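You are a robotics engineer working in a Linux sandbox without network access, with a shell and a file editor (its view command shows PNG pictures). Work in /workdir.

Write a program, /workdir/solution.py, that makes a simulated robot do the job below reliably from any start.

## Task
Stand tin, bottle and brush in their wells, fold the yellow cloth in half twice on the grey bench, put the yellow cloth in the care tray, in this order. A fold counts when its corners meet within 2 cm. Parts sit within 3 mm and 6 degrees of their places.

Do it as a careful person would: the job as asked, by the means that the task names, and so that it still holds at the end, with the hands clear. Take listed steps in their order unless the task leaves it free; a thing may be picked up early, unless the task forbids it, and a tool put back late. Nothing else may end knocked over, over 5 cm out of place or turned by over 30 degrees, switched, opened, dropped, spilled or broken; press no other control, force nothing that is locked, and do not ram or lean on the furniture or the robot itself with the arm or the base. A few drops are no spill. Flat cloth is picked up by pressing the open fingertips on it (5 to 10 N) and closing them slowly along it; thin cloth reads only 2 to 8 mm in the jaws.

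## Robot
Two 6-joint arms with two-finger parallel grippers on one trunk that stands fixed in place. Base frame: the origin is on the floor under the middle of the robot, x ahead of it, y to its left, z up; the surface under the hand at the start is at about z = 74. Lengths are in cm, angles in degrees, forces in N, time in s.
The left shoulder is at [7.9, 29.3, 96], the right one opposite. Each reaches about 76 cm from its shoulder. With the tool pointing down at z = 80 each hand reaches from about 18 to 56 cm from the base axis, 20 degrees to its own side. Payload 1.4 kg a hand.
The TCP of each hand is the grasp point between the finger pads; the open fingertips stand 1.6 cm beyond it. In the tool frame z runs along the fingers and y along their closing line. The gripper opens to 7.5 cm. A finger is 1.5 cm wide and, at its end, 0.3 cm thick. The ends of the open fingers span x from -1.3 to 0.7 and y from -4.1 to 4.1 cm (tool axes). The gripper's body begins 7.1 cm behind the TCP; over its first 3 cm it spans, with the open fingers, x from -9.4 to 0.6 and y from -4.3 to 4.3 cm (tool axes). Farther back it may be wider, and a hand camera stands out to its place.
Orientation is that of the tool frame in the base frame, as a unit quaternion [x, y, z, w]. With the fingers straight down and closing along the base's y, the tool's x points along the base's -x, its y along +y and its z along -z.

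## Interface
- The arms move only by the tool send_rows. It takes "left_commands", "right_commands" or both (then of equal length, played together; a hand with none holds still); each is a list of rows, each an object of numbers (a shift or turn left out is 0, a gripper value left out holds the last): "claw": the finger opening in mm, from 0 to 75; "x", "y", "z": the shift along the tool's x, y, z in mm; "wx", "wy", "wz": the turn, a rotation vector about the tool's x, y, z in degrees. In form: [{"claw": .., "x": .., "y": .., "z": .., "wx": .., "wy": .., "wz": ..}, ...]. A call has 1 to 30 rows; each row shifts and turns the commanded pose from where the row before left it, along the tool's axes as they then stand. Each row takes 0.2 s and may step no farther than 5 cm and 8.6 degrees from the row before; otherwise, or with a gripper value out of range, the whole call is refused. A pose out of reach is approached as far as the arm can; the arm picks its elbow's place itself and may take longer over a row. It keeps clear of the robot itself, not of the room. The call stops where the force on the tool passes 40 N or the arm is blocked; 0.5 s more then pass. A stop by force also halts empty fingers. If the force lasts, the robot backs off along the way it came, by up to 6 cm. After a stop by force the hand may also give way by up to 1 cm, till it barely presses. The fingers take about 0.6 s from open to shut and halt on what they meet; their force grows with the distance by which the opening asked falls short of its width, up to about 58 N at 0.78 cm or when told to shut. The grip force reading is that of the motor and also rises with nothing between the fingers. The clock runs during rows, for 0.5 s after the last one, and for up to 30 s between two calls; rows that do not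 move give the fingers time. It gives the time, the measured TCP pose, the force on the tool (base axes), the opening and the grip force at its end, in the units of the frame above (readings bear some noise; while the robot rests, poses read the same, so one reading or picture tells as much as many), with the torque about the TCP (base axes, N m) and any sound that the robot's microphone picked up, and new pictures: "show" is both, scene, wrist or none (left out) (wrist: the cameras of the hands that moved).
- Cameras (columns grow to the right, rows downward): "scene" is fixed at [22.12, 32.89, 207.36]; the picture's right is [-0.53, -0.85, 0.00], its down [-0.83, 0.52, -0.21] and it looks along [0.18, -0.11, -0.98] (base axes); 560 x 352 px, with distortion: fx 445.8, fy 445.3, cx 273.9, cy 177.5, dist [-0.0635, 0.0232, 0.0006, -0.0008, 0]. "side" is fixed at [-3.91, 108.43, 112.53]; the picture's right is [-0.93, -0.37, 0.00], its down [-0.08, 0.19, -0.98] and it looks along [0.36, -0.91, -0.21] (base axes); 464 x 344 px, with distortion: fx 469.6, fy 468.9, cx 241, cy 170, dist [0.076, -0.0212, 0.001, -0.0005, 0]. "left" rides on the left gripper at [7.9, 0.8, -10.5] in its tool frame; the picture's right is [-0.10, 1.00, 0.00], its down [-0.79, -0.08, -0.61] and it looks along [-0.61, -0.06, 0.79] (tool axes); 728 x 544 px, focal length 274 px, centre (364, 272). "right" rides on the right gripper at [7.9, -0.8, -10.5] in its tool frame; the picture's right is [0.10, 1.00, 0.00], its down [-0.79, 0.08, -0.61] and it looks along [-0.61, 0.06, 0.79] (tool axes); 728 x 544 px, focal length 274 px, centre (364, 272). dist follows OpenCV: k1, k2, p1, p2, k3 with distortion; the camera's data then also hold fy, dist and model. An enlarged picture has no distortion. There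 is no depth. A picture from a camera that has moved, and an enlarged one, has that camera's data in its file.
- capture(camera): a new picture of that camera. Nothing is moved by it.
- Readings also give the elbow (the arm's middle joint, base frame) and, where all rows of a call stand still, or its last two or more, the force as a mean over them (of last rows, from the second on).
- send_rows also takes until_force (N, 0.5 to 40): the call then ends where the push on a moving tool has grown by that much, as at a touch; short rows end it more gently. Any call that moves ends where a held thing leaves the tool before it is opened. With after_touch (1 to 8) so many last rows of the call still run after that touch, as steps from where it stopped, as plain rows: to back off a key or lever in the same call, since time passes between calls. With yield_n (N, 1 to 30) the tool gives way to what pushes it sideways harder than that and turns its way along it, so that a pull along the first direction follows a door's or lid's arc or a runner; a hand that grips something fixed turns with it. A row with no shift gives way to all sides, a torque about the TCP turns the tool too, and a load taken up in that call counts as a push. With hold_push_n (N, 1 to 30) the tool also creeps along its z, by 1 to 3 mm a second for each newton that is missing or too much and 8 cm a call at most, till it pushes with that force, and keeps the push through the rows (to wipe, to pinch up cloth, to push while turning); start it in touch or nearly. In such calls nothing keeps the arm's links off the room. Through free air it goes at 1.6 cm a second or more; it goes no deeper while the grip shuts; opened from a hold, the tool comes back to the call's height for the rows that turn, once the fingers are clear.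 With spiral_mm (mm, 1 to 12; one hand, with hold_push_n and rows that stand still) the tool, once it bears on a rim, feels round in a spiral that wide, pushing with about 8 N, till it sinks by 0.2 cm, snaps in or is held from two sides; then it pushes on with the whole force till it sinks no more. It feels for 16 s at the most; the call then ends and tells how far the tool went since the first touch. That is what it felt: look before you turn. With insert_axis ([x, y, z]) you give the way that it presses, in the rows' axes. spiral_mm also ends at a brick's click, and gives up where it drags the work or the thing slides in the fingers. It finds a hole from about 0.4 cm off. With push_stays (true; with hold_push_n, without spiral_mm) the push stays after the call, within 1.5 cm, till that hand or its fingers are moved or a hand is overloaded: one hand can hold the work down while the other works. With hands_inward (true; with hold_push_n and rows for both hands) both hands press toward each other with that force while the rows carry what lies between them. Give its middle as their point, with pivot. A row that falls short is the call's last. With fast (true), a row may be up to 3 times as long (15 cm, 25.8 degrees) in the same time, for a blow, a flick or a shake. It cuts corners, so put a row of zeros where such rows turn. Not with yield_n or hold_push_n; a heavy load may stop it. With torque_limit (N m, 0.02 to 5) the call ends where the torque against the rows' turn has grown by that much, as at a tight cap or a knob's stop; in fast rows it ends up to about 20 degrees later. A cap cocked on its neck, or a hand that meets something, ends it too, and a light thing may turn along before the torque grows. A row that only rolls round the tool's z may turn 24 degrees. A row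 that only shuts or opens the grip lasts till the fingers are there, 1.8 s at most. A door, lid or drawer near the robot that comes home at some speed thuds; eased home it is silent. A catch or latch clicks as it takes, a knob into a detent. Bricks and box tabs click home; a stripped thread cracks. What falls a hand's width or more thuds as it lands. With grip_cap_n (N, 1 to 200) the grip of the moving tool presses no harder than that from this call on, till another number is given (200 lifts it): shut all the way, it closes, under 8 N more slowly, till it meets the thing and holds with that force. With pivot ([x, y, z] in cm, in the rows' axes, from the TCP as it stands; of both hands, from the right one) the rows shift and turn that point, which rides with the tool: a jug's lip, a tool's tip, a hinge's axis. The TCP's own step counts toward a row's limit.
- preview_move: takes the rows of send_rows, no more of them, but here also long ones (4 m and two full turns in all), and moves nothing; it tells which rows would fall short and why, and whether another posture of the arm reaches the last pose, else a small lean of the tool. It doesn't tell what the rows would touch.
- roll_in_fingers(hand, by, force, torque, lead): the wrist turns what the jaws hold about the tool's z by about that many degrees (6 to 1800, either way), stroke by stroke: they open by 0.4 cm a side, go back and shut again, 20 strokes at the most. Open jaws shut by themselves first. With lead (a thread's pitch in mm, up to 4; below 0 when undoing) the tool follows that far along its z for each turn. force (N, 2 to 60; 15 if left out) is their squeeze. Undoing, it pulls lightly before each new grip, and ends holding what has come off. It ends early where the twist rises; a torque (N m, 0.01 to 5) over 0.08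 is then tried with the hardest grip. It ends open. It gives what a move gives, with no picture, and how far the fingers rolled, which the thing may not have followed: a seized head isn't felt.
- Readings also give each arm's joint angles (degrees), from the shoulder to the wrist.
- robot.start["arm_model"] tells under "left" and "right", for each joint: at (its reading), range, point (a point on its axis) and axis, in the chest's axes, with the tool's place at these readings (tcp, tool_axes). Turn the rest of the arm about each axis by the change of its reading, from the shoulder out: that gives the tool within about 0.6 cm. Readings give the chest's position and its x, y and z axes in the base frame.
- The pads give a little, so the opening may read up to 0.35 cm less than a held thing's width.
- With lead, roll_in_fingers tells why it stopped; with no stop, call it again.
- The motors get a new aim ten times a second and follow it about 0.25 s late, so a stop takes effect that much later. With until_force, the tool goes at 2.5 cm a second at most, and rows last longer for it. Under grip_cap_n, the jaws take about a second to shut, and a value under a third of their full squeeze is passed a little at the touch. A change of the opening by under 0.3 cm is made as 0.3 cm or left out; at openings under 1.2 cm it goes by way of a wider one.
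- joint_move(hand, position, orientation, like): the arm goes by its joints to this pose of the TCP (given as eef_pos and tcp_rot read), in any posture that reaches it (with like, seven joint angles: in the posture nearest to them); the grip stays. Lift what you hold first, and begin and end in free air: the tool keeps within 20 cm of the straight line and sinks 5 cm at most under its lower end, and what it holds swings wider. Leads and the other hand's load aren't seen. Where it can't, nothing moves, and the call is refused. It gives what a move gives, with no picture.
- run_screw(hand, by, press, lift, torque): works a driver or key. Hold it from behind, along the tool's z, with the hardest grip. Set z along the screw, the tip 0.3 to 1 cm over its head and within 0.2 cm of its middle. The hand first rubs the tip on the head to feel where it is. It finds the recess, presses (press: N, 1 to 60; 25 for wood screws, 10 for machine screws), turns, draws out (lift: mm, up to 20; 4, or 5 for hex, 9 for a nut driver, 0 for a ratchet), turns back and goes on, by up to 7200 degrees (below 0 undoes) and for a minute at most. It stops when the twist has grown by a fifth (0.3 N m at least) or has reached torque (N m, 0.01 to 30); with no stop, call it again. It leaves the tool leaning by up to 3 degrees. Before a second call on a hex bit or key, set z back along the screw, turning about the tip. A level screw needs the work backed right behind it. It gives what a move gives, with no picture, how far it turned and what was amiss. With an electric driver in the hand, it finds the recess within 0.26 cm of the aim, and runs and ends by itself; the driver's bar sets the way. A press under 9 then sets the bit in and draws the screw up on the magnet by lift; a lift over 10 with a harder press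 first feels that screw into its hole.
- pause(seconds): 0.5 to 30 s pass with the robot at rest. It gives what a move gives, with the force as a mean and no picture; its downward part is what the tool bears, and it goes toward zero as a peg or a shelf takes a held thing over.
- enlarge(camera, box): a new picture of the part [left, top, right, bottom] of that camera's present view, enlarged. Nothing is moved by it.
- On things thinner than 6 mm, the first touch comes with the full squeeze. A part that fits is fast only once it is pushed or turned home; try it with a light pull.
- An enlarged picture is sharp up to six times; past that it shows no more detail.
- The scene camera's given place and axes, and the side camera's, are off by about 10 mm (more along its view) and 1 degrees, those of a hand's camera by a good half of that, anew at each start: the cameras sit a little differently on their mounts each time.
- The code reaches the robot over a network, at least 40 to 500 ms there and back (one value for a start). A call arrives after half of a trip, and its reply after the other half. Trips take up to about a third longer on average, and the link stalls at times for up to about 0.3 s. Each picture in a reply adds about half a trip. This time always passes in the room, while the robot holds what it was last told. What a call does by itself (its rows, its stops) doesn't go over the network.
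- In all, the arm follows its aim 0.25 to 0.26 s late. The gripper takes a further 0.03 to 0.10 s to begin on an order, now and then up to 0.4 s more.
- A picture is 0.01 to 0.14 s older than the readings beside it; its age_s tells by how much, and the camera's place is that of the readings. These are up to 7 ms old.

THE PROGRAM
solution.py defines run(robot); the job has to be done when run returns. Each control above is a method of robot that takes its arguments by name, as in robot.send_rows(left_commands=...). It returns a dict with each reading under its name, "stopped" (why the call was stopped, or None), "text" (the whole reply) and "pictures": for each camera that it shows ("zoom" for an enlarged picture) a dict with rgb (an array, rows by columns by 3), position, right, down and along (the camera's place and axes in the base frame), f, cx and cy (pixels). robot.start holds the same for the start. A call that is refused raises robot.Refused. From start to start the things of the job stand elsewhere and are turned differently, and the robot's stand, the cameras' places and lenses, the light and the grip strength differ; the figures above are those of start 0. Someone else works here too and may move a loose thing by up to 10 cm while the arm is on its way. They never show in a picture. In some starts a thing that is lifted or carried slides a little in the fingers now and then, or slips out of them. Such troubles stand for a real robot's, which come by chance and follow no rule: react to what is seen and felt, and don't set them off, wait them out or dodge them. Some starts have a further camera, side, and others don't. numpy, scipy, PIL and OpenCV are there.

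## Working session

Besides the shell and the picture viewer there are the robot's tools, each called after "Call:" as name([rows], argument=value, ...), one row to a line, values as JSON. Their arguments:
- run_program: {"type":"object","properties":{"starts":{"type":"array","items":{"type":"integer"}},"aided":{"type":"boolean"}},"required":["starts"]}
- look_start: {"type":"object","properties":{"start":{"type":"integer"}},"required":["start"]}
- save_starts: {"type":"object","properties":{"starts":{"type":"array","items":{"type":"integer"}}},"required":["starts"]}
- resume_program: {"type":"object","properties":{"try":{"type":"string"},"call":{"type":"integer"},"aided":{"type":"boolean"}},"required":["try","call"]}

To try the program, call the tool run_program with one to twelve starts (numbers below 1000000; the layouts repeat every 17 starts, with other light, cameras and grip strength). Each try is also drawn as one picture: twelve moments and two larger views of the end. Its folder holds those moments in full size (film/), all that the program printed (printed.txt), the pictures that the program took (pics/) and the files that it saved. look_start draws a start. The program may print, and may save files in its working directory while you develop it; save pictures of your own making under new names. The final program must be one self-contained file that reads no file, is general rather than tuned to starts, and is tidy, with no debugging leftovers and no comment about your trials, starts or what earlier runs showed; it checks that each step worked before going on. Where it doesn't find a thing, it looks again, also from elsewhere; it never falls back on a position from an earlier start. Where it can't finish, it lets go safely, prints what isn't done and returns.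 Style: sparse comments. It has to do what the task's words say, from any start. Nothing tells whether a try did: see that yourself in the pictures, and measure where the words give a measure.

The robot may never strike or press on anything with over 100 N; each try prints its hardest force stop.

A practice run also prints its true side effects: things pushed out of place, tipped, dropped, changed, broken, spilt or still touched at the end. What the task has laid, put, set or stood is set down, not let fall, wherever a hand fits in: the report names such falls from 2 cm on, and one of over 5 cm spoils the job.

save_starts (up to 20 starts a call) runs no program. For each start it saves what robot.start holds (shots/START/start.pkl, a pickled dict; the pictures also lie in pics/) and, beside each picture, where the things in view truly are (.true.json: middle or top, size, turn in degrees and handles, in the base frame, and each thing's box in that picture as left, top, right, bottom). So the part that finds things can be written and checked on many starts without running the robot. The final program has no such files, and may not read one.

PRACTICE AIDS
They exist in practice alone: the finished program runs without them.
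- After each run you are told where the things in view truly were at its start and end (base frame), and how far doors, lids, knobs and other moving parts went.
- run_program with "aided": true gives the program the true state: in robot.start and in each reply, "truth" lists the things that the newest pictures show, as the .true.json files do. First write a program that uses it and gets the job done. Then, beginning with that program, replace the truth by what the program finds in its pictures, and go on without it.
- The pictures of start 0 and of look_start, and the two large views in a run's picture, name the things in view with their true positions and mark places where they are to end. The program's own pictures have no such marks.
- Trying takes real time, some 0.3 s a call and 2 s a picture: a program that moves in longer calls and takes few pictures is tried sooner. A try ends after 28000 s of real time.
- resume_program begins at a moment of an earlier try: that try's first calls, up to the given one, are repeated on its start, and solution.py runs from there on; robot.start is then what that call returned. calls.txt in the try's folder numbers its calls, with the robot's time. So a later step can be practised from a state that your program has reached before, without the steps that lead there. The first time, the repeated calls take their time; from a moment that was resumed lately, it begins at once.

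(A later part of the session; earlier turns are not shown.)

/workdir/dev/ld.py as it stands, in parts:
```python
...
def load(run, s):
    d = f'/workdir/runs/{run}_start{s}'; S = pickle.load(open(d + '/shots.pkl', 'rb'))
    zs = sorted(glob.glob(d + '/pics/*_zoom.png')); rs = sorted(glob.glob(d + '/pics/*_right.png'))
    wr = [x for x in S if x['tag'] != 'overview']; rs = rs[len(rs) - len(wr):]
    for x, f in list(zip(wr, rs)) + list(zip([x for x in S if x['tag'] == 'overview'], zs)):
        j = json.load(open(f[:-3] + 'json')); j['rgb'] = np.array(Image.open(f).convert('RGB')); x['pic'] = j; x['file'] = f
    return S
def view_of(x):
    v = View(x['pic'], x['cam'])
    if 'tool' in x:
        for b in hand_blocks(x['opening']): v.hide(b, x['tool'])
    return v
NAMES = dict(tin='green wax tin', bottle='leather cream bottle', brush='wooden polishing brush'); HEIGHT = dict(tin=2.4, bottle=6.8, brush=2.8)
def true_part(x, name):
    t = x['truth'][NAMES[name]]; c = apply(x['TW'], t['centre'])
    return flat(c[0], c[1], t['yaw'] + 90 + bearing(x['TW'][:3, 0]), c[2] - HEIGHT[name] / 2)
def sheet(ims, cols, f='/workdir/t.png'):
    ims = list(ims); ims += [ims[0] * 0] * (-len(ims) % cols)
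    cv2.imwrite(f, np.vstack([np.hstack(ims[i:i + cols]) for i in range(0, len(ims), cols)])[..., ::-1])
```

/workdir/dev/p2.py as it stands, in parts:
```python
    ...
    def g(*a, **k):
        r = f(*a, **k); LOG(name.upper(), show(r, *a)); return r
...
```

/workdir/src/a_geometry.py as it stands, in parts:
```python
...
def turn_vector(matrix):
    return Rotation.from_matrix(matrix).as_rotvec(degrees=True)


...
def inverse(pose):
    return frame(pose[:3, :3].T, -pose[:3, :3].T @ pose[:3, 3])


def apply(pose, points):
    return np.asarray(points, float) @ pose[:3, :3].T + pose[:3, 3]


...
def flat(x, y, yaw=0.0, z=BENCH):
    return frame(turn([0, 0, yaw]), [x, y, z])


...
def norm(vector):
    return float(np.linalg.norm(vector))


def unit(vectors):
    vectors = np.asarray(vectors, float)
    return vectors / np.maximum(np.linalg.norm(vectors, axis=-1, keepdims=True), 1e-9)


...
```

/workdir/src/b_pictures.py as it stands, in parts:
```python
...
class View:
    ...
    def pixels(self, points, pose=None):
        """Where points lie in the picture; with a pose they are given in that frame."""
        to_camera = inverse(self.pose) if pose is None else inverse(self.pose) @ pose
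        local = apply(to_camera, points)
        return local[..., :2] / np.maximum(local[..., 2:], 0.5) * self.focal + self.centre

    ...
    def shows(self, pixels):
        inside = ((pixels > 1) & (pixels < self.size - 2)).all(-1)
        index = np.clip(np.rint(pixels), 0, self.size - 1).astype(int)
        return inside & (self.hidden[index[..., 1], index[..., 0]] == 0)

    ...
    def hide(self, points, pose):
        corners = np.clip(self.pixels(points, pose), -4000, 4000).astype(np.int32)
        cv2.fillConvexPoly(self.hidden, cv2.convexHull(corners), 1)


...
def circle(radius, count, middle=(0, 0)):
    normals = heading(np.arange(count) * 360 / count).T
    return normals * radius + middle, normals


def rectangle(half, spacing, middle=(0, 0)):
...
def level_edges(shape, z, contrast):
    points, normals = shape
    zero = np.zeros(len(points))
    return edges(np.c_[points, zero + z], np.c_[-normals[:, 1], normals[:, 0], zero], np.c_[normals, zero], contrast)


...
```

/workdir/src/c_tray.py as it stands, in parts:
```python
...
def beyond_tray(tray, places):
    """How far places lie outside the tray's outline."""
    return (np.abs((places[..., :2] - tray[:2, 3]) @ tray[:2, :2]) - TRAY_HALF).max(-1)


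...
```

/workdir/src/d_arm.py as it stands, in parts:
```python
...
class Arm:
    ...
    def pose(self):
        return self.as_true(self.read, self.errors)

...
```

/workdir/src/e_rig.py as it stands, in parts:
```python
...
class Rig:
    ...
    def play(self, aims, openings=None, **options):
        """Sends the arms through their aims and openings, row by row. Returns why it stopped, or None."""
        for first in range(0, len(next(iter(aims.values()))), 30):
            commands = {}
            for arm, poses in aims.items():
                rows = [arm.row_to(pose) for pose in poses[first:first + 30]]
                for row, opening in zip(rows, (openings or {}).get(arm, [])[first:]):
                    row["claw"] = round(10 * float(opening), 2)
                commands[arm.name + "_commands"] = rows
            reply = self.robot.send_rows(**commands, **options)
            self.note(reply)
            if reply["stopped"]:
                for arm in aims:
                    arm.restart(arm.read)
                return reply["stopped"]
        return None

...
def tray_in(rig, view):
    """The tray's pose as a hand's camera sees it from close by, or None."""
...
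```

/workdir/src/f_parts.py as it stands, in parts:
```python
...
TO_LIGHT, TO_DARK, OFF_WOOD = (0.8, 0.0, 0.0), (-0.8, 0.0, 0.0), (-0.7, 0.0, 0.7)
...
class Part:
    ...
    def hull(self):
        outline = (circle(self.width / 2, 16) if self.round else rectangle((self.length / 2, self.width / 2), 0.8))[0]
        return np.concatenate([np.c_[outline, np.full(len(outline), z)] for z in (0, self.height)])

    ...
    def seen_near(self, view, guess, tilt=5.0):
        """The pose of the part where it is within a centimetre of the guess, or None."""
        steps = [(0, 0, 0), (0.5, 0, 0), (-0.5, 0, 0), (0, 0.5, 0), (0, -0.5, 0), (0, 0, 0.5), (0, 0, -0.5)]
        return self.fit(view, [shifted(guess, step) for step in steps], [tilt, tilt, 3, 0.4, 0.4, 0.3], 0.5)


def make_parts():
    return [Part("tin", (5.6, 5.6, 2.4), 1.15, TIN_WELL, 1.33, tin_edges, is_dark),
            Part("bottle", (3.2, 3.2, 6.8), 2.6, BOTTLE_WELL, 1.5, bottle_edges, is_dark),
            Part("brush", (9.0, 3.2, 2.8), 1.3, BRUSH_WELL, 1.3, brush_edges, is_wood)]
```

View /workdir/t.png

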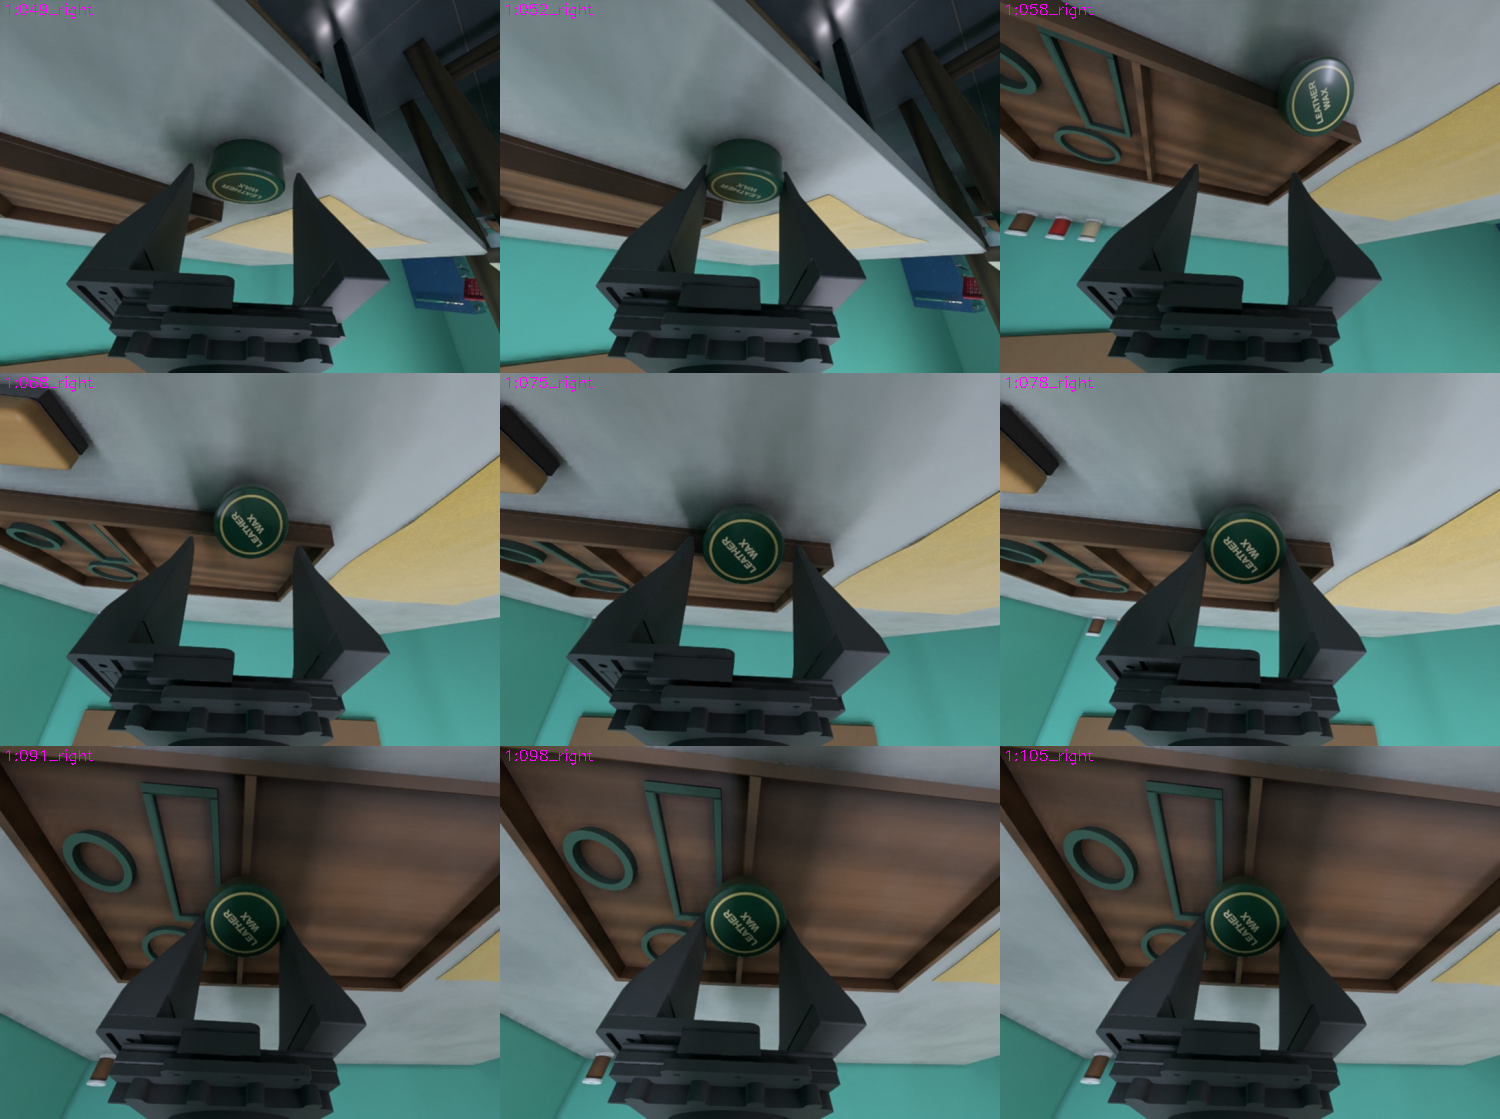

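```bash
cd /workdir && for s in 20 21; do echo == $s; grep -vE '^  #|^sighting' runs/026_start$s/dbg.txt | cut -c1-150 | head -42; done
```

```text
== 20
SPOT tin [-0.13  0.15  0.03]
SPOT bottle [-0.04  0.19 -0.  ]
SPOT brush [ 0.06  0.14 -0.19]
SPOT tin [-0.    0.34 -0.05]
PICK_UP tin None w 7.51
PICK_UP tin [ 0.06  0.24 -0.11] w 5.41
CARRY tin True
LOOK_AT_WELL tin MISSING True False true [-0.11  0.03  0.  ] tilt 1
LOOK_AT_WELL tin MISSING True False true [-0.11  0.03  0.  ] tilt 1
LOOK_AT_WELL tin MISSING True False true [-0.21  0.03  0.1 ] tilt 1
LOOK_AT_WELL tin MISSING True False true [-0.    0.13  0.1 ] tilt 1
LOOK_AT_WELL tin MISSING True False true [0.2  0.13 0.  ] tilt 0
LOOK_AT_WELL tin MISSING True False true [ 0.09 -0.07  0.  ] tilt 0
LOWER_INTO_WELL tin False
CARRY tin True
LOOK_AT_WELL tin MISSING True False true [-0.51 -0.07  0.5 ] tilt 8
LOOK_AT_WELL tin MISSING True False true [-0.41 -0.07  0.4 ] tilt 8
LOOK_AT_WELL tin MISSING True False true [-0.31 -0.07  0.4 ] tilt 8
LOOK_AT_WELL tin MISSING True False true [-0.31 -0.07  0.4 ] tilt 8
LOOK_AT_WELL tin MISSING True False true [-0.01 -0.07  0.3 ] tilt 7
LOOK_AT_WELL tin MISSING True False true [0.19 0.03 0.  ] tilt 1
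LOWER_INTO_WELL tin False
CARRY tin True
LOOK_AT_WELL tin MISSING True False true [-0.21  0.23  0.5 ] tilt 6
LOOK_AT_WELL tin MISSING True False true [-0.11  0.13  0.5 ] tilt 6
LOOK_AT_WELL tin MISSING True False true [-0.11  0.13  0.5 ] tilt 6
LOOK_AT_WELL tin MISSING True False true [-0.11  0.13  0.4 ] tilt 6
LOOK_AT_WELL tin MISSING True False true [0.19 0.03 0.2 ] tilt 4
LOOK_AT_WELL tin MISSING True False true [0.18 0.02 0.  ] tilt 0
LOWER_INTO_WELL tin False
CARRY tin True
SPOT tin None
PICK_UP tin None w 7.48
SPOT tin None
SPOT tin [0.27 0.34 0.01]
PICK_UP tin [-0.07  0.34 -0.03] w 5.47
CARRY tin True
LOOK_AT_WELL tin seen [-0.12 -0.    1.07] tilt 0.3 true [-0.05  0.09  1.  ] tilt 0 err [-0.06 -0.09  0.07] seated False
LOOK_AT_WELL tin seen [-0.   -0.01  1.1 ] tilt 0.1 true [0.07 0.02 1.1 ] tilt 0 err [-0.07 -0.04  0.  ] seated False
LOOK_AT_WELL tin seen [-0.06 -0.04  0.  ] tilt 0.1 true [0.07 0.02 0.  ] tilt 0 err [-0.13 -0.06  0.  ] seated True
LOWER_INTO_WELL tin True
LOOK_AT_WELL tin seen [-0.12 -0.07  0.07] tilt 0.7 true [0.07 0.02 0.  ] tilt 0 err [-0.19 -0.09  0.07] seated True
== 21
SPOT tin [-0.02  0.1   0.02]
SPOT bottle [ 0.02  0.12 -0.02]
SPOT brush [ 0.05  0.14 -0.11]
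PICK_UP tin [-0.1   0.25  0.02] w 5.49
CARRY tin True
LOOK_AT_WELL tin seen [-0.4   0.11  0.67] tilt 1.3 true [-0.41  0.13  0.7 ] tilt 1 err [ 0.01 -0.02 -0.03] seated False
LOOK_AT_WELL tin seen [-0.49  0.17  0.88] tilt 1.1 true [-0.51  0.13  0.9 ] tilt 1 err [ 0.02  0.04 -0.02] seated False
LOOK_AT_WELL tin seen [0.01 0.02 0.92] tilt 0.2 true [-0.11  0.03  1.  ] tilt 0 err [ 0.12 -0.01 -0.08] seated False
LOOK_AT_WELL tin seen [-0.06  0.06 -0.  ] tilt 0.2 true [-0.11  0.03  0.  ] tilt 0 err [ 0.05  0.03 -0.  ] seated True
LOWER_INTO_WELL tin True
LOOK_AT_WELL tin seen [-0.    0.05 -0.06] tilt 0.6 true [-0.11  0.03  0.  ] tilt 0 err [ 0.11  0.02 -0.06] seated True
PICK_UP bottle [ 0.01 -0.04  0.01] w 3.08
CARRY bottle True
LOOK_AT_WELL bottle seen [-0.23 -0.29  1.09] tilt 0.6 true [-0.2  -0.27  1.  ] tilt 1 err [-0.03 -0.02  0.09] seated False
LOOK_AT_WELL bottle seen [0.18 0.04 1.55] tilt 0.5 true [0.1  0.03 1.5 ] tilt 0 err [0.08 0.01 0.05] seated False
LOOK_AT_WELL bottle seen [0.01 0.01 1.4 ] tilt 0.1 true [-0.    0.03  1.3 ] tilt 0 err [ 0.01 -0.02  0.1 ] seated False
LOOK_AT_WELL bottle seen [-0.05  0.03  0.06] tilt 0.2 true [-0.1   0.03  0.  ] tilt 0 err [0.05 0.   0.06] seated True
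LOWER_INTO_WELL bottle True
LOOK_AT_WELL bottle seen [-0.02  0.01  0.02] tilt 0.3 true [-0.1   0.03  0.  ] tilt 0 err [ 0.08 -0.02  0.02] seated True
PICK_UP brush [-0.05 -0.03  0.07] w 3.11
CARRY brush True
LOOK_AT_WELL brush seen [-0.05 -0.1   1.12] tilt 0.8 true [-0.   -0.09  1.  ] tilt 1 err [-0.05 -0.01  0.12] seated False
LOOK_AT_WELL brush seen [-0.02  0.11  1.16] tilt 0.3 true [-0.    0.11  1.  ] tilt 0 err [-0.02  0.    0.16] seated False
LOOK_AT_WELL brush seen [-0.62 -0.1   1.38] tilt 5.0 true [0.1  0.01 0.9 ] tilt 0 err [-0.72 -0.11  0.48] seated False
LOOK_AT_WELL brush seen [0.95 0.08 1.02] tilt 2.0 true [1.   0.11 0.8 ] tilt 1 err [-0.05 -0.03  0.22] seated False
LOOK_AT_WELL brush seen [0.95 0.11 0.7 ] tilt 2.5 true [0.9  0.11 0.5 ] tilt 3 err [ 0.05 -0.    0.2 ] seated False
LOOK_AT_WELL brush seen [ 1.07 -0.13  0.55] tilt 4.8 true [ 1.   -0.09  0.4 ] tilt 5 err [ 0.07 -0.04  0.15] seated False
LOWER_INTO_WELL brush False
CARRY brush True
LOOK_AT_WELL brush seen [-0.53 -0.15  1.32] tilt 3.9 true [-0.   -0.09  0.9 ] tilt 0 err [-0.53 -0.06  0.42] seated False
LOOK_AT_WELL brush seen [ 0.47 -0.14  1.05] tilt 3.0 true [ 0.6  -0.19  0.9 ] tilt 2 err [-0.13  0.05  0.15] seated False
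LOOK_AT_WELL brush seen [-0.48 -0.15  1.04] tilt 3.4 true [ 0.   -0.09  0.6 ] tilt 0 err [-0.48 -0.06  0.44] seated False
LOOK_AT_WELL brush seen [-0.4  -0.06  1.43] tilt 3.5 true [0.4  0.01 0.9 ] tilt 3 err [-0.8  -0.07  0.53] seated False
LOOK_AT_WELL brush seen [-0.46 -0.06  1.1 ] tilt 0.3 true [0.2  0.01 0.6 ] tilt 3 err [-0.66 -0.07  0.5 ] seated False
LOOK_AT_WELL brush seen [-0.36 -0.04  0.36] tilt 2.6 true [0.1  0.01 0.  ] tilt 0 err [-0.46 -0.05  0.36] seated False
LOWER_INTO_WELL brush False
CARRY brush True
LOOK_AT_WELL brush seen [-0.41 -0.02  0.62] tilt 0.9 true [0.2  0.01 0.2 ] tilt 2 err [-0.61 -0.03  0.42] seated False
LOOK_AT_WELL brush seen [-0.33 -0.01  1.52] tilt 5.8 true [0.6  0.01 0.9 ] tilt 2 err [-0.93 -0.02  0.62] seated False
LOOK_AT_WELL brush seen [-0.18 -0.16  1.34] tilt 9.9 true [0.7  0.01 0.7 ] tilt 1 err [-0.88 -0.17  0.64] seated False
LOOK_AT_WELL brush seen [-0.21 -0.21  1.35] tilt 8.7 true [ 0.7  -0.19  0.8 ] tilt 1 err [-0.91 -0.02  0.55] seated False
LOOK_AT_WELL brush seen [-0.11 -0.15  1.04] tilt 11.1 true [ 0.6  -0.19  0.4 ] tilt 4 err [-0.71  0.04  0.64] seated False
```

```bash
cd /workdir && grep -n -A46 'PICK_UP tin \[ 0.06' runs/026_start20/dbg.txt | cut -c1-175 | sed -E 's/real=[0-9.]* //; s/_commands//; s/T=\[[^]]*\] //'; python3 - <<'E'
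exec(open('/workdir/dev/ld.py').read())
S=load('026',20)
for i,x in enumerate(S[6:30]): print(i+6,x['n'],x['file'][-14:],end='; ')
E
```

```text
60:PICK_UP tin [ 0.06  0.24 -0.11] w 5.41
61-  #49 send_rows t=65.7 {'right': 4} r p=[37.49, -21.43, 79.73] F=[-0.4, -0.4, -1.2] w=5.41 g=36 
62-  #50 send_rows t=69.8 {'right': 17} r p=[63.11, -34.29, 79.73] F=[-3.3, 0.5, -0.8] w=5.37 g=37 
63-  #51 send_rows t=71.2 {'right': 3} r p=[63.08, -34.37, 79.76] F=[1.0, 0.4, -0.6] w=5.37 g=37 
64-  #52 send_rows t=72.5 {'right': 3} r p=[62.75, -34.47, 79.47] F=[2.4, 0.5, -0.4] w=5.37 g=36 
65-CARRY tin True
66-  #53 send_rows t=74.4 {'right': 5} r p=[62.73, -34.44, 78.22] F=[-3.6, 0.5, 3.0] w=5.37 g=36 
67-  #54 send_rows t=75.7 {'right': 3} r p=[62.77, -34.48, 78.2] F=[-7.0, 0.6, 4.7] w=5.37 g=36 
68-  #55 send_rows t=77.0 {'right': 3} r p=[63.06, -34.55, 77.59] F=[-3.8, 1.2, 1.7] w=5.37 g=36 
69-  #56 send_rows t=78.4 {'right': 3} r p=[63.01, -34.58, 77.63] F=[4.7, 0.0, -0.7] w=5.37 g=37 
70-  #57 send_rows t=79.7 {'right': 3} r p=[62.99, -34.48, 77.63] F=[6.7, -0.4, 0.0] w=5.37 g=36 
71-  #58 capture t=79.7 {'camera': 'right'} 
72-LOOK_AT_WELL tin MISSING True False true [-0.11  0.03  0.  ] tilt 1
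73-  #59 send_rows t=81.7 {'right': 4} r p=[62.98, -34.59, 77.63] F=[6.2, 0.1, -0.1] w=5.37 g=36 
74-  #60 send_rows t=83.0 {'right': 3} r p=[62.89, -34.5, 77.6] F=[7.3, -0.6, -0.7] w=5.37 g=36 
75-  #61 send_rows t=84.3 {'right': 3} r p=[62.94, -34.51, 77.57] F=[-0.1, 0.4, -0.2] w=5.37 g=36 
76-  #62 send_rows t=85.7 {'right': 3} r p=[62.95, -34.55, 77.56] F=[-2.8, -1.1, -0.2] w=5.37 g=37 
77-  #63 send_rows t=87.0 {'right': 3} r p=[62.86, -34.58, 77.6] F=[-0.8, 0.6, -0.4] w=5.37 g=37 
78-  #64 capture t=87.0 {'camera': 'right'} 
79-LOOK_AT_WELL tin MISSING True False true [-0.11  0.03  0.  ] tilt 1
80-  #65 send_rows t=89.1 {'right': 4} r p=[62.74, -34.56, 77.64] F=[6.3, -0.2, -0.8] w=5.37 g=36 
81-  #66 send_rows t=90.4 {'right': 3} r p=[62.83, -34.59, 77.63] F=[0.8, -0.4, -2.3] w=5.37 g=37 
82-  #67 send_rows t=91.8 {'right': 3} r p=[62.76, -34.57, 77.63] F=[5.4, 0.0, -2.1] w=5.37 g=36 
83-  #68 send_rows t=93.1 {'right': 3} r p=[62.76, -34.58, 77.64] F=[4.8, 0.2, -2.0] w=5.37 g=36 
84-  #69 send_rows t=94.4 {'right': 3} r p=[62.75, -34.58, 77.64] F=[5.4, -0.5, -1.4] w=5.37 g=36 
85-  #70 capture t=94.4 {'camera': 'right'} 
86-LOOK_AT_WELL tin MISSING True False true [-0.21  0.03  0.1 ] tilt 1
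87-  #71 send_rows t=96.5 {'right': 4} r p=[62.75, -34.57, 77.65] F=[5.1, -0.3, -1.5] w=5.37 g=36 
88-  #72 send_rows t=97.8 {'right': 3} r p=[62.7, -34.54, 77.61] F=[7.3, -0.8, -1.1] w=5.37 g=37 
89-  #73 send_rows t=99.1 {'right': 3} r p=[62.74, -34.56, 77.57] F=[-1.5, 0.2, -0.8] w=5.37 g=36 
90-  #74 send_rows t=100.5 {'right': 3} r p=[62.62, -34.57, 77.68] F=[-3.0, 0.4, -1.7] w=5.37 g=36 
91-  #75 send_rows t=101.8 {'right': 3} r p=[62.53, -34.56, 77.69] F=[4.0, 0.1, -1.0] w=5.37 g=36 
92-  #76 capture t=101.8 {'camera': 'right'} 
93-LOOK_AT_WELL tin MISSING True False true [-0.    0.13  0.1 ] tilt 1
94-  #77 send_rows t=104.5 {'right': 7} r p=[62.63, -34.56, 77.49] F=[1.7, 0.3, 6.5] w=5.37 g=36 
95-  #78 capture t=104.5 {'camera': 'right'} 
96-LOOK_AT_WELL tin MISSING True False true [0.2  0.13 0.  ] tilt 0
97-  #79 send_rows t=121.9 {'right': 5, 'hold_push_n': 8, 'spiral_mm': 5, 'insert_axis': [0.42096279800897535, 0.017079951825928672, 0.906917084378764]} r p
98-  #80 capture t=121.9 {'camera': 'right'} 
99-LOOK_AT_WELL tin MISSING True False true [ 0.09 -0.07  0.  ] tilt 0
100-LOWER_INTO_WELL tin False
101-  #81 send_rows t=123.8 {'right': 3} r p=[62.54, -34.62, 77.11] F=[-0.2, 0.5, 2.4] w=5.37 g=36 
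102-  #82 joint_move t=124.8 {'hand': 'right'} r p=[62.66, -34.61, 77.17] F=[0.7, 0.4, -0.9] w=5.37 g=36 
103-  #83 send_rows t=125.9 {'right': 2} r p=[62.67, -34.59, 77.18] F=[0.2, 1.1, 0.0] w=5.37 g=36 
104-  #84 send_rows t=127.4 {'right': 4} r p=[63.43, -34.57, 80.03] F=[-0.5, -0.5, -0.4] w=5.37 g=36 
105-  #85 send_rows t=128.8 {'right': 3} r p=[62.68, -34.5, 79.46] F=[2.8, -0.7, -0.2] w=5.37 g=36 
106-CARRY tin True
6 27 /032_right.png; 7 33 /040_right.png; 8 42 /051_right.png; 9 46 /056_right.png; 10 48 /059_right.png; 11 58 /071_right.png; 12 64 /079_right.png; 13 70 /086_right.png; 14 76 /093_right.png; 15 78 /096_right.png; 16 80 /099_right.png; 17 91 /112_right.png; 18 97 /119_right.png; 19 103 /125_right.png; 20 109 /132_right.png; 21 111 /135_right.png; 22 113 /138_right.png; 23 123 /149_right.png; 24 129 /156_right.png; 25 135 /162_right.png; 26 141 /169_right.png; 27 143 /171_right.png; 28 145 /174_right.png; 29 163 /194_right.png; 
```

```bash
cd /workdir && cat > dev/v1.py <<'E'
exec(open('/workdir/dev/ld.py').read())
run,s,name=sys.argv[1:4]; idx=[int(i) for i in sys.argv[4].split(',')]
S=load(run,s); P={p.name:p for p in make_parts()}[name]; ims=[]
for i in idx:
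    x=S[i]; v=view_of(x); g=true_part(x,name)
    im=x['pic']['rgb'].copy(); im=np.clip(im*1.5,0,255).astype(np.uint8)
    c=v.pixels(apply(g,[0,0,1.2])); h=100
    x0,y0=int(np.clip(c[0]-h,0,728-2*h)),int(np.clip(c[1]-h,0,544-2*h))
    im=cv2.resize(im[y0:y0+2*h,x0:x0+2*h],None,fx=2.5,fy=2.5,interpolation=cv2.INTER_CUBIC)
    m=P.edges_from(apply(inverse(g),v.pose[:3,3]))
    for p in v.pixels(m[:,:3],g): cv2.circle(im,tuple(((p-[x0,y0]+0.5)*2.5).astype(int)),1,(255,0,255),-1)
    cv2.putText(im,str(i),(3,14),0,0.5,(255,255,0),1)
    ims.append(im); print(i,x['n'],(inverse(x['tool'])@g)[:3,3])
sheet(ims,3)
E
python3 dev/v1.py 026 20 tin 9,10,11,15,17,21
```

```text
9 46 [ 0.55 -0.15  2.55]
10 48 [ 0.67 -0.23  2.54]
11 58 [1.56 0.06 3.59]
15 78 [1.41 0.12 3.55]
17 91 [1.6  0.09 3.4 ]
21 111 [1.56 0.15 3.37]
```

View /workdir/t.png

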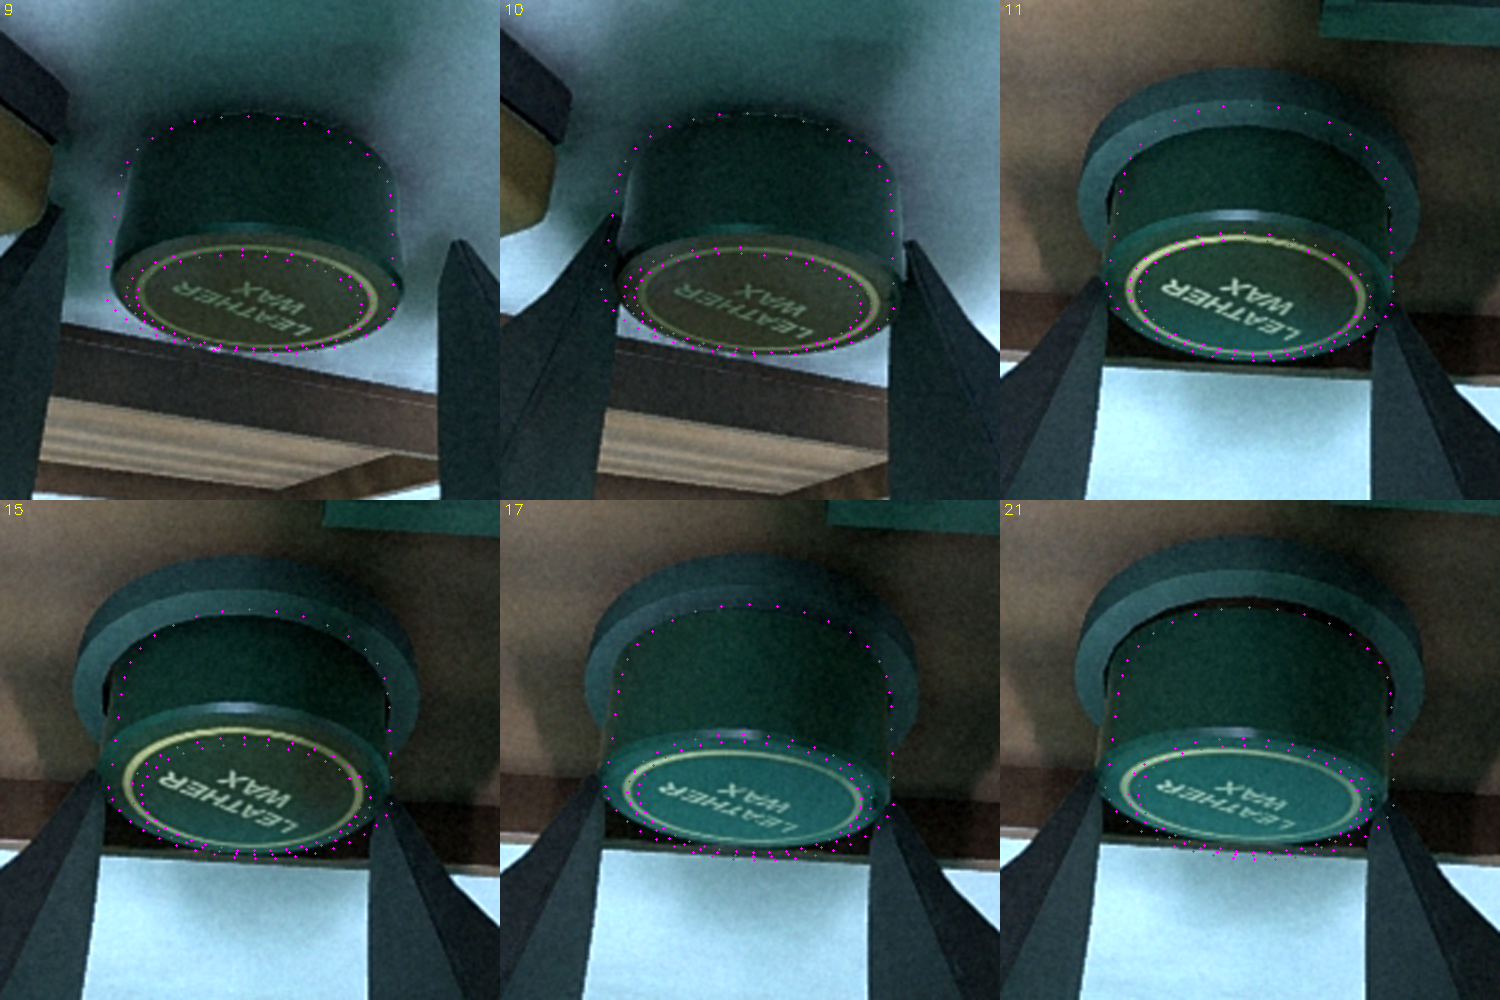

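```bash
cd /workdir && cat > dev/v2.py <<'E'
exec(open('/workdir/dev/ld.py').read())
name=sys.argv[1]; P={p.name:p for p in make_parts()}[name]; ims=[]
for a in sys.argv[2:]:
    run,s,i=a.split(':'); S=load(run,s); x=S[int(i)]; v=view_of(x); g=true_part(x,name)
    im=x['pic']['rgb'].copy(); im=np.clip(v.rgb*255*1.1,0,255).astype(np.uint8)
    c=v.pixels(apply(g,[0,0,1.2])); h=125
    x0,y0=int(np.clip(c[0]-h,0,728-2*h)),int(np.clip(c[1]-h-20,0,544-2*h))
    im=cv2.resize(im[y0:y0+2*h,x0:x0+2*h],None,fx=2,fy=2,interpolation=cv2.INTER_CUBIC)
    f=P.seen_near(v,g)
    for pose,col in ((g,(255,0,255)),(f,(0,255,255))):
        if pose is None: continue
        m=P.edges_from(apply(inverse(pose),v.pose[:3,3])); px=v.pixels(m[:,:3],pose)
        for p in px[v.shows(px)]: cv2.circle(im,tuple(((p-[x0,y0]+0.5)*2).astype(int)),1,col,-1)
    cv2.putText(im,a,(3,14),0,0.5,(255,255,0),1)
    ims.append(im); print(a,x['n'],(inverse(x['tool'])@g)[:3,3], None if f is None else f[:3,3]-g[:3,3])
sheet(ims,3)
E
python3 - <<'E'
exec(open('/workdir/dev/ld.py').read())
S=load('026',21)
for i,x in enumerate(S[6:40]): print(i+6,x['n'],end='; ')
E
grep -B1 -n 'brush' runs/026_start21/dbg.txt | grep capture | head -12 | cut -c1-30
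```

```text
6 27; 7 34; 8 37; 9 39; 10 47; 11 53; 12 59; 13 61; 14 64; 15 69; 16 74; 17 76; 18 84; 19 90; 20 93; 21 95; 22 98; 23 102; 24 107; 25 109; 26 118; 27 123; 28 128; 29 134; 30 136; 31 138; 32 145; 33 151; 34 157; 35 163; 36 165; 37 167; 38 177; 39 183; 134-  #109 capture t=137.1 rea
145-  #118 capture t=150.4 rea
151-  #123 capture t=155.8 rea
157-  #128 capture t=161.3 rea
164-  #134 capture t=168.0 rea
167-  #136 capture t=170.3 rea
170-  #138 capture t=188.5 rea
180-  #145 capture t=196.3 rea
187-  #151 capture t=202.9 rea
194-  #157 capture t=209.6 rea
201-  #163 capture t=216.2 rea
204-  #165 capture t=217.8 rea
```

```bash
cd /workdir && python3 dev/v2.py brush 026:21:25 026:21:26 026:21:28 026:21:29 026:21:35 026:21:37
```

```text
026:21:25 109 [0.04 0.05 2.96] [-0.13 -0.04  0.13]
026:21:26 118 [ 0.1  -0.08  3.01] [-0.57 -0.04  0.47]
026:21:28 128 [0.08 0.1  3.17] [-0.02 -0.11  0.38]
026:21:29 134 [-0.06  0.14  3.12] [-0.03 -0.17  0.32]
026:21:35 163 [-0.27 -0.16  2.94] [-0.19  0.02  0.19]
026:21:37 167 [-0.05  0.18  2.8 ] [-0.47 -0.32  0.28]
```

View /workdir/t.png

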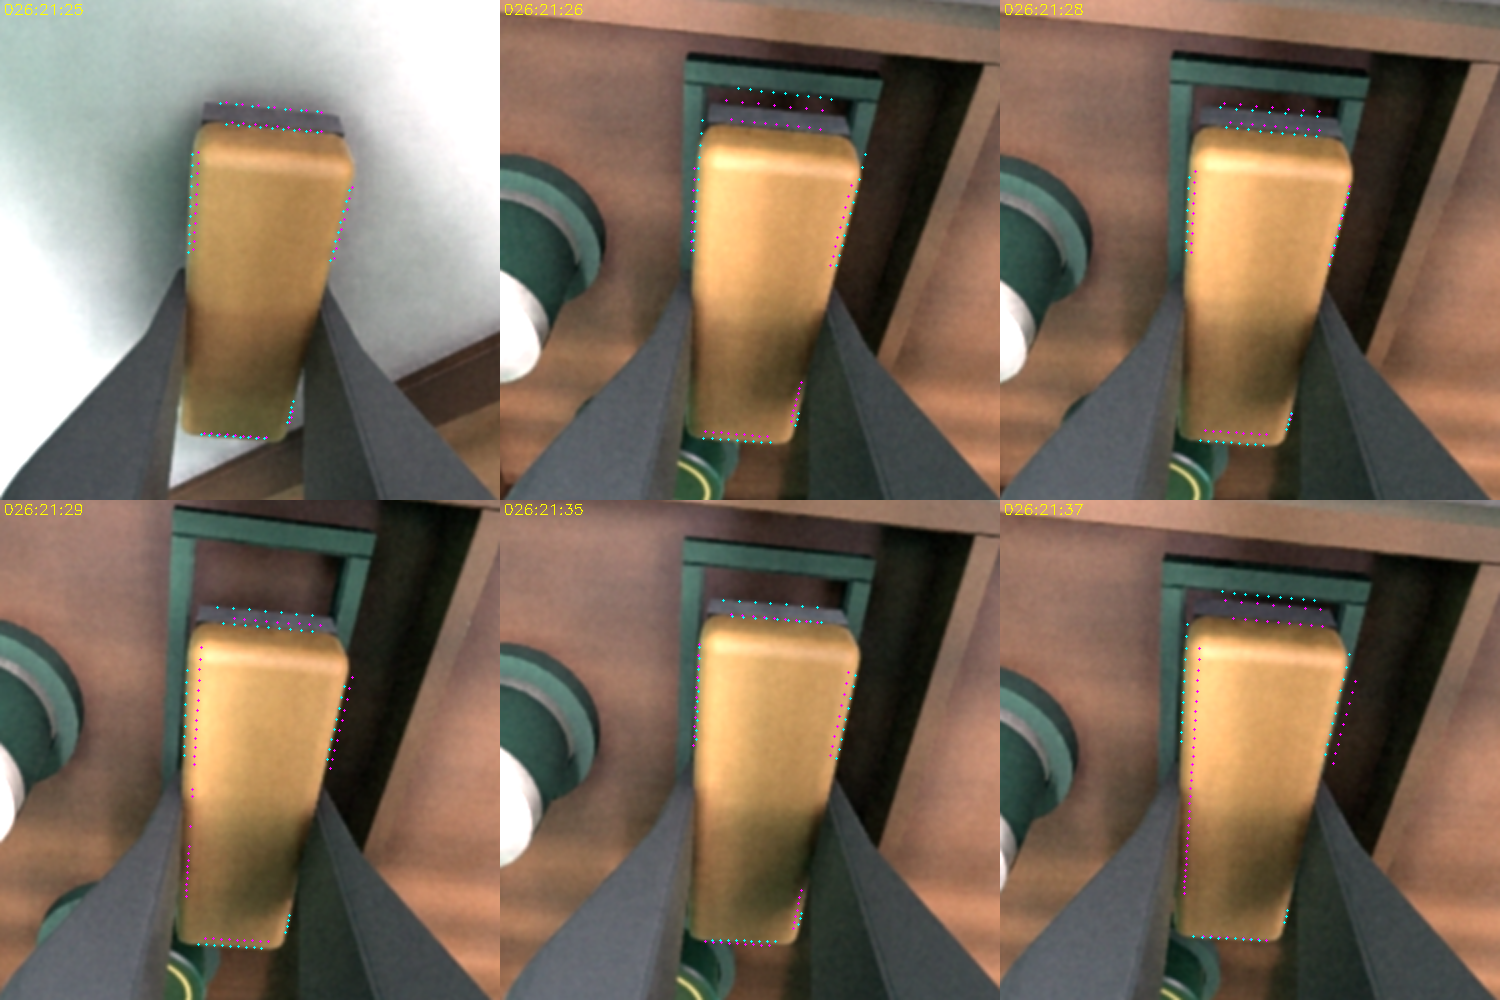

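```bash
cd /workdir && python3 - <<'E'
exec(open('/workdir/dev/ld.py').read())
for s in (20,21,5,33,26,1):
    S=pickle.load(open(f'runs/026_start{s}/shots.pkl','rb')); last=None; n0=0
    for x in S:
        t=x['truth']['care tray']; p=np.r_[t['top'][:2],t['yaw']]
        if last is not None and norm((p-last)[:2])>0.45: print(s,'between',n0,x['n'],p-last)
        last=p; n0=x['n']
E
sed -n '/#145 /,/#164 /p' runs/026_start20/dbg.txt | cut -c1-175 | sed -E 's/real=[0-9.]* //; s/_commands//; s/T=\[[^]]*\] //'
```

```text
20 between 145 163 [ -7.7   7.7 -16. ]
21 between 199 222 [-7.3 -0.4 -6. ]
5 between 275 277 [0.2 0.9 0. ]
5 between 277 298 [ 0.4  1.1 -1. ]
33 between 123 129 [-1.5  0.4 -1. ]
33 between 138 150 [-0.5  0.  -1. ]
26 between 251 257 [-0.8 -0.2 -1. ]
1 between 165 187 [ -0.2  12.4 -10. ]
1 between 275 294 [-0.5  3.9 -4. ]
1 between 412 432 [-0.9  0.3 -3. ]
  #145 capture t=233.2 {'camera': 'right'} 
LOOK_AT_WELL tin MISSING True False true [0.18 0.02 0.  ] tilt 0
LOWER_INTO_WELL tin False
  #146 send_rows t=235.2 {'right': 4} r p=[63.07, -34.37, 77.05] F=[2.6, -1.1, 1.4] w=5.37 g=36 
  #147 joint_move t=236.3 {'hand': 'right'} r p=[63.19, -34.47, 77.12] F=[1.7, 0.3, 1.2] w=5.37 g=36 
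  #148 send_rows t=237.4 {'right': 2} r p=[63.2, -34.47, 77.13] F=[0.8, 0.3, 0.4] w=5.37 g=36 
  #149 send_rows t=241.6 {'right': 17} r p=[37.2, -21.57, 79.33] F=[2.9, -0.3, -0.9] w=5.37 g=36 
CARRY tin True
  #150 send_rows t=243.9 {'right': 8} r p=[39.95, -21.39, 77.62] F=[-3.8, -2.7, 15.6] w=5.41 g=36 
  #151 send_rows t=245.4 {'right': 3} r p=[39.66, -21.43, 77.14] F=[-2.0, -3.9, 10.9] w=6.77 g=0 
  #152 send_rows t=248.2 {'right': 10} r p=[39.57, -21.56, 81.37] F=[-0.4, -0.8, -1.5] w=6.80 g=0 
  #153 send_rows t=249.9 {'right': 5} r p=[39.6, -21.68, 84.62] F=[-0.1, 0.9, -1.5] w=6.80 g=0 
  #154 send_rows t=251.4 {'right': 4} r p=[39.62, -21.68, 84.64] F=[-0.4, -0.2, -0.6] w=6.80 g=0 
  #155 joint_move t=252.9 {'hand': 'right'} r p=[26.49, -43.61, 95.18] F=[-0.1, 0.1, -0.7] w=6.80 g=0 
  #156 send_rows t=254.1 {'right': 2} r p=[25.63, -43.12, 95.26] F=[-0.8, 0.5, -2.5] w=6.80 g=0 
  #157 enlarge t=254.1 {'camera': 'scene', 'box': [113, 109, 334, 327]} 
  #158 joint_move t=256.4 {'hand': 'right'} r p=[37.73, -21.16, 90.65] F=[-3.4, -1.0, -0.8] w=6.80 g=0 
  #159 send_rows t=257.5 {'right': 2} r p=[37.88, -21.2, 90.74] F=[-3.5, -0.3, -0.2] w=6.80 g=0 
  #160 send_rows t=259.2 {'right': 5} r p=[37.83, -21.17, 85.44] F=[0.3, 0.4, 0.8] w=6.80 g=0 
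  #161 send_rows t=261.6 {'right': 8} r p=[37.9, -21.2, 79.26] F=[-0.6, 0.9, 1.6] w=7.48 g=0 
  #162 send_rows t=262.9 {'right': 3} r p=[38.22, -21.27, 79.15] F=[0.8, 0.3, 1.3] w=7.48 g=0 
  #163 capture t=262.9 {'camera': 'right'} 
SPOT tin None
PICK_UP tin None w 7.48
  #164 send_rows t=265.2 {'right': 2} r p=[38.23, -21.28, 79.13] F=[0.1, 0.7, 1.3] w=7.48 g=0 
```

```bash
cd /workdir && cat > dev/v3.py <<'E'
exec(open('/workdir/dev/ld.py').read())
from multiprocessing import Pool
def be(half, feet):
    def f(eye):
        core, normals = rectangle(half, 0.25)
        ahead = ((eye[:2] - core) * normals).sum(1)
        out, up = 0.42 * unit(np.c_[np.full(len(core), eye[2] - 2), -ahead]).T
        wood = level_edges((core + out[:, None] * normals, normals), np.where(ahead > 0, 1.44, 2.28) + up, OFF_WOOD)
        if not feet: return wood
        ft, normals = rectangle((4.36, 1.44), 0.4)
        return np.r_[wood, level_edges((ft, normals), 0, TO_LIGHT)[((eye[:2] - ft) * normals).sum(1) > 0.3 * eye[2]]]
    return f
V={'old':be((4.06,1.16),1),'nofeet':be((4.06,1.16),0),'nofeet+':be((4.08,1.19),0),'nofeet++':be((4.1,1.22),0)}
def job(a):
    S=load(*a); P=make_parts()[2]; out=[]
    for x in S[6:]:
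        if NAMES['brush'] not in x['truth'] or x['truth'][NAMES['brush']].get('tilt',0)>1: continue
        g=true_part(x,'brush'); h=inverse(x['tool'])@g
        if norm(h[:3,3]-[0,0,3])>4.5: continue
        v=view_of(x); ontray=beyond_tray(x['tray'],g[:3,3])<0
        if ontray:
            vv=view_of(x); vv.hide(1.05*P.hull(),g)
            class R: tray=x['tray']
            t=tray_in(R,vv)
            if t is None: continue
            tt=x['truth']['care tray']; T=x['TW']@flat(*tt['top'][:2],tt['yaw']+90)@flat(0,-7.2,0,0)
            g=t@inverse(T)@g
        r={}
        for k,f in V.items():
            P.edges_from=f; p=P.seen_near(v,g)
            r[k]=None if p is None else np.r_[p[:3,3]-g[:3,3],turn_vector(p[:3,:3]@g[:3,:3].T)[1]]
        out.append((('tray' if ontray else 'bench')+('held' if x['opening']<3.5 else 'free'),r))
    return out
jobs=[tuple(d.split('/')[-1].split('_start')) for d in glob.glob('runs/02[56]_start*')]
R=sum(Pool(8).map(job,jobs),[])
for c in sorted(set(r[0] for r in R)):
    for k in V:
        E=[r[1][k] for r in R if r[0]==c]; ok=np.array([e for e in E if e is not None])
        print(c,k,len(E),len(ok),'med',np.median(ok,0),'sd',ok.std(0),'p90',np.percentile(abs(ok-np.median(ok,0)),90,axis=0))
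E
nproc; time python3 dev/v3.py
```

```text
2
benchfree old 84 84 med [-0.04  0.09  0.02  0.11] sd [0.08 0.12 0.07 0.66] p90 [0.12 0.19 0.1  1.15]
benchfree nofeet 84 84 med [-0.03  0.11 -0.02  0.4 ] sd [0.11 0.16 0.08 0.94] p90 [0.2  0.27 0.13 1.63]
benchfree nofeet+ 84 84 med [ 0.06  0.06 -0.18  0.05] sd [0.13 0.22 0.09 1.03] p90 [0.22 0.38 0.15 1.57]
benchfree nofeet++ 84 84 med [ 0.14  0.03 -0.34  0.12] sd [0.16 0.28 0.12 1.13] p90 [0.28 0.48 0.21 1.92]
benchheld old 42 42 med [-0.05  0.09  0.05 -0.1 ] sd [0.06 0.1  0.04 0.54] p90 [0.09 0.17 0.07 0.75]
benchheld nofeet 42 42 med [-0.05  0.1   0.05  0.02] sd [0.06 0.12 0.05 0.46] p90 [0.1  0.18 0.09 0.86]
benchheld nofeet+ 42 42 med [ 0.02  0.06 -0.08 -0.4 ] sd [0.06 0.12 0.06 0.59] p90 [0.1  0.2  0.07 1.05]
benchheld nofeet++ 42 42 med [ 0.1   0.02 -0.2  -1.12] sd [0.08 0.17 0.05 0.67] p90 [0.11 0.28 0.07 1.03]
trayfree old 18 18 med [-0.06 -0.06  0.21  0.95] sd [0.04 0.05 0.07 0.57] p90 [0.06 0.1  0.13 1.06]
trayfree nofeet 18 18 med [-0.05 -0.06  0.21  0.9 ] sd [0.04 0.06 0.07 0.53] p90 [0.06 0.12 0.12 1.  ]
trayfree nofeet+ 18 18 med [ 0.08 -0.05  0.04 -0.14] sd [0.08 0.05 0.1  0.81] p90 [0.11 0.07 0.07 1.04]
trayfree nofeet++ 18 18 med [ 0.22 -0.05 -0.16 -0.12] sd [0.16 0.07 0.11 1.32] p90 [0.29 0.09 0.15 1.84]
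trayheld old 71 71 med [-0.05 -0.04  0.19  0.18] sd [0.18 0.05 0.11 2.1 ] p90 [0.41 0.09 0.19 4.23]
trayheld nofeet 71 71 med [-0.05 -0.03  0.19  0.18] sd [0.19 0.05 0.09 1.73] p90 [0.41 0.1  0.18 3.57]
trayheld nofeet+ 71 71 med [ 0.05 -0.03  0.05 -0.63] sd [0.2  0.06 0.09 2.07] p90 [0.47 0.09 0.19 3.94]
trayheld nofeet++ 71 71 med [ 0.17 -0.03 -0.08 -1.36] sd [0.16 0.06 0.08 1.83] p90 [0.14 0.09 0.13 1.87]
real	0m56.795s
user	1m32.008s
sys	0m1.847s
```

```bash
cd /workdir && sed -i "s/^V=.*/V={'t5':(be((4.07,1.175),1),5),'t1':(be((4.07,1.175),1),1),'t.4':(be((4.07,1.175),1),0.4),'nf1':(be((4.07,1.175),0),1),'nf.4':(be((4.07,1.175),0),0.4)}/; s/P.edges_from=f; p=P.seen_near(v,g)/P.edges_from=f[0]; p=P.seen_near(v,g,f[1])/" dev/v3.py && time python3 dev/v3.py
```

```text
benchfree t5 84 84 med [-0.01  0.08 -0.07  0.1 ] sd [0.08 0.15 0.08 0.77] p90 [0.16 0.22 0.13 1.22]
benchfree t1 84 84 med [-0.02  0.09 -0.05  0.07] sd [0.08 0.14 0.07 0.32] p90 [0.1  0.21 0.11 0.42]
benchfree t.4 84 84 med [-0.02  0.08 -0.04  0.01] sd [0.05 0.11 0.07 0.08] p90 [0.07 0.17 0.11 0.12]
benchfree nf1 84 84 med [-0.    0.09 -0.08 -0.  ] sd [0.1  0.17 0.08 0.42] p90 [0.16 0.28 0.11 0.7 ]
benchfree nf.4 84 84 med [-0.02  0.08 -0.04 -0.  ] sd [0.05 0.12 0.07 0.07] p90 [0.08 0.18 0.12 0.13]
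benchheld t5 42 42 med [-0.03  0.08 -0.01 -0.13] sd [0.05 0.11 0.04 0.5 ] p90 [0.08 0.16 0.07 0.87]
benchheld t1 42 42 med [-0.04  0.08 -0.   -0.03] sd [0.05 0.11 0.04 0.18] p90 [0.08 0.16 0.06 0.31]
benchheld t.4 42 42 med [-0.04  0.07  0.   -0.  ] sd [0.05 0.11 0.05 0.06] p90 [0.08 0.17 0.08 0.11]
benchheld nf1 42 42 med [-0.03  0.07 -0.   -0.09] sd [0.05 0.14 0.06 0.18] p90 [0.08 0.18 0.06 0.26]
benchheld nf.4 42 42 med [-0.03  0.07 -0.   -0.03] sd [0.05 0.11 0.04 0.07] p90 [0.09 0.16 0.07 0.13]
trayfree t5 18 18 med [ 0.03 -0.05  0.11  0.37] sd [0.06 0.05 0.05 0.83] p90 [0.07 0.07 0.08 1.03]
trayfree t1 18 18 med [ 0.02 -0.05  0.12  0.27] sd [0.04 0.04 0.05 0.22] p90 [0.07 0.08 0.07 0.39]
trayfree t.4 18 18 med [ 0.02 -0.05  0.1   0.08] sd [0.04 0.04 0.05 0.05] p90 [0.07 0.06 0.08 0.09]
trayfree nf1 18 18 med [ 0.02 -0.05  0.12  0.27] sd [0.04 0.04 0.05 0.23] p90 [0.07 0.08 0.07 0.4 ]
trayfree nf.4 18 18 med [ 0.02 -0.05  0.1   0.08] sd [0.04 0.04 0.05 0.05] p90 [0.07 0.06 0.08 0.1 ]
trayheld t5 71 71 med [ 0.   -0.03  0.12 -0.26] sd [0.19 0.06 0.1  2.04] p90 [0.4  0.1  0.16 3.71]
trayheld t1 71 71 med [ 0.01 -0.01  0.11 -0.11] sd [0.09 0.05 0.05 0.56] p90 [0.09 0.08 0.07 0.78]
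trayheld t.4 71 71 med [ 0.02 -0.01  0.11 -0.05] sd [0.06 0.05 0.05 0.13] p90 [0.07 0.08 0.08 0.19]
trayheld nf1 71 71 med [ 0.01 -0.01  0.11 -0.12] sd [0.09 0.05 0.05 0.55] p90 [0.08 0.08 0.06 0.79]
trayheld nf.4 71 71 med [ 0.01 -0.01  0.11 -0.05] sd [0.06 0.05 0.05 0.13] p90 [0.07 0.08 0.08 0.2 ]
real	1m9.234s
user	1m52.738s
sys	0m1.222s
```

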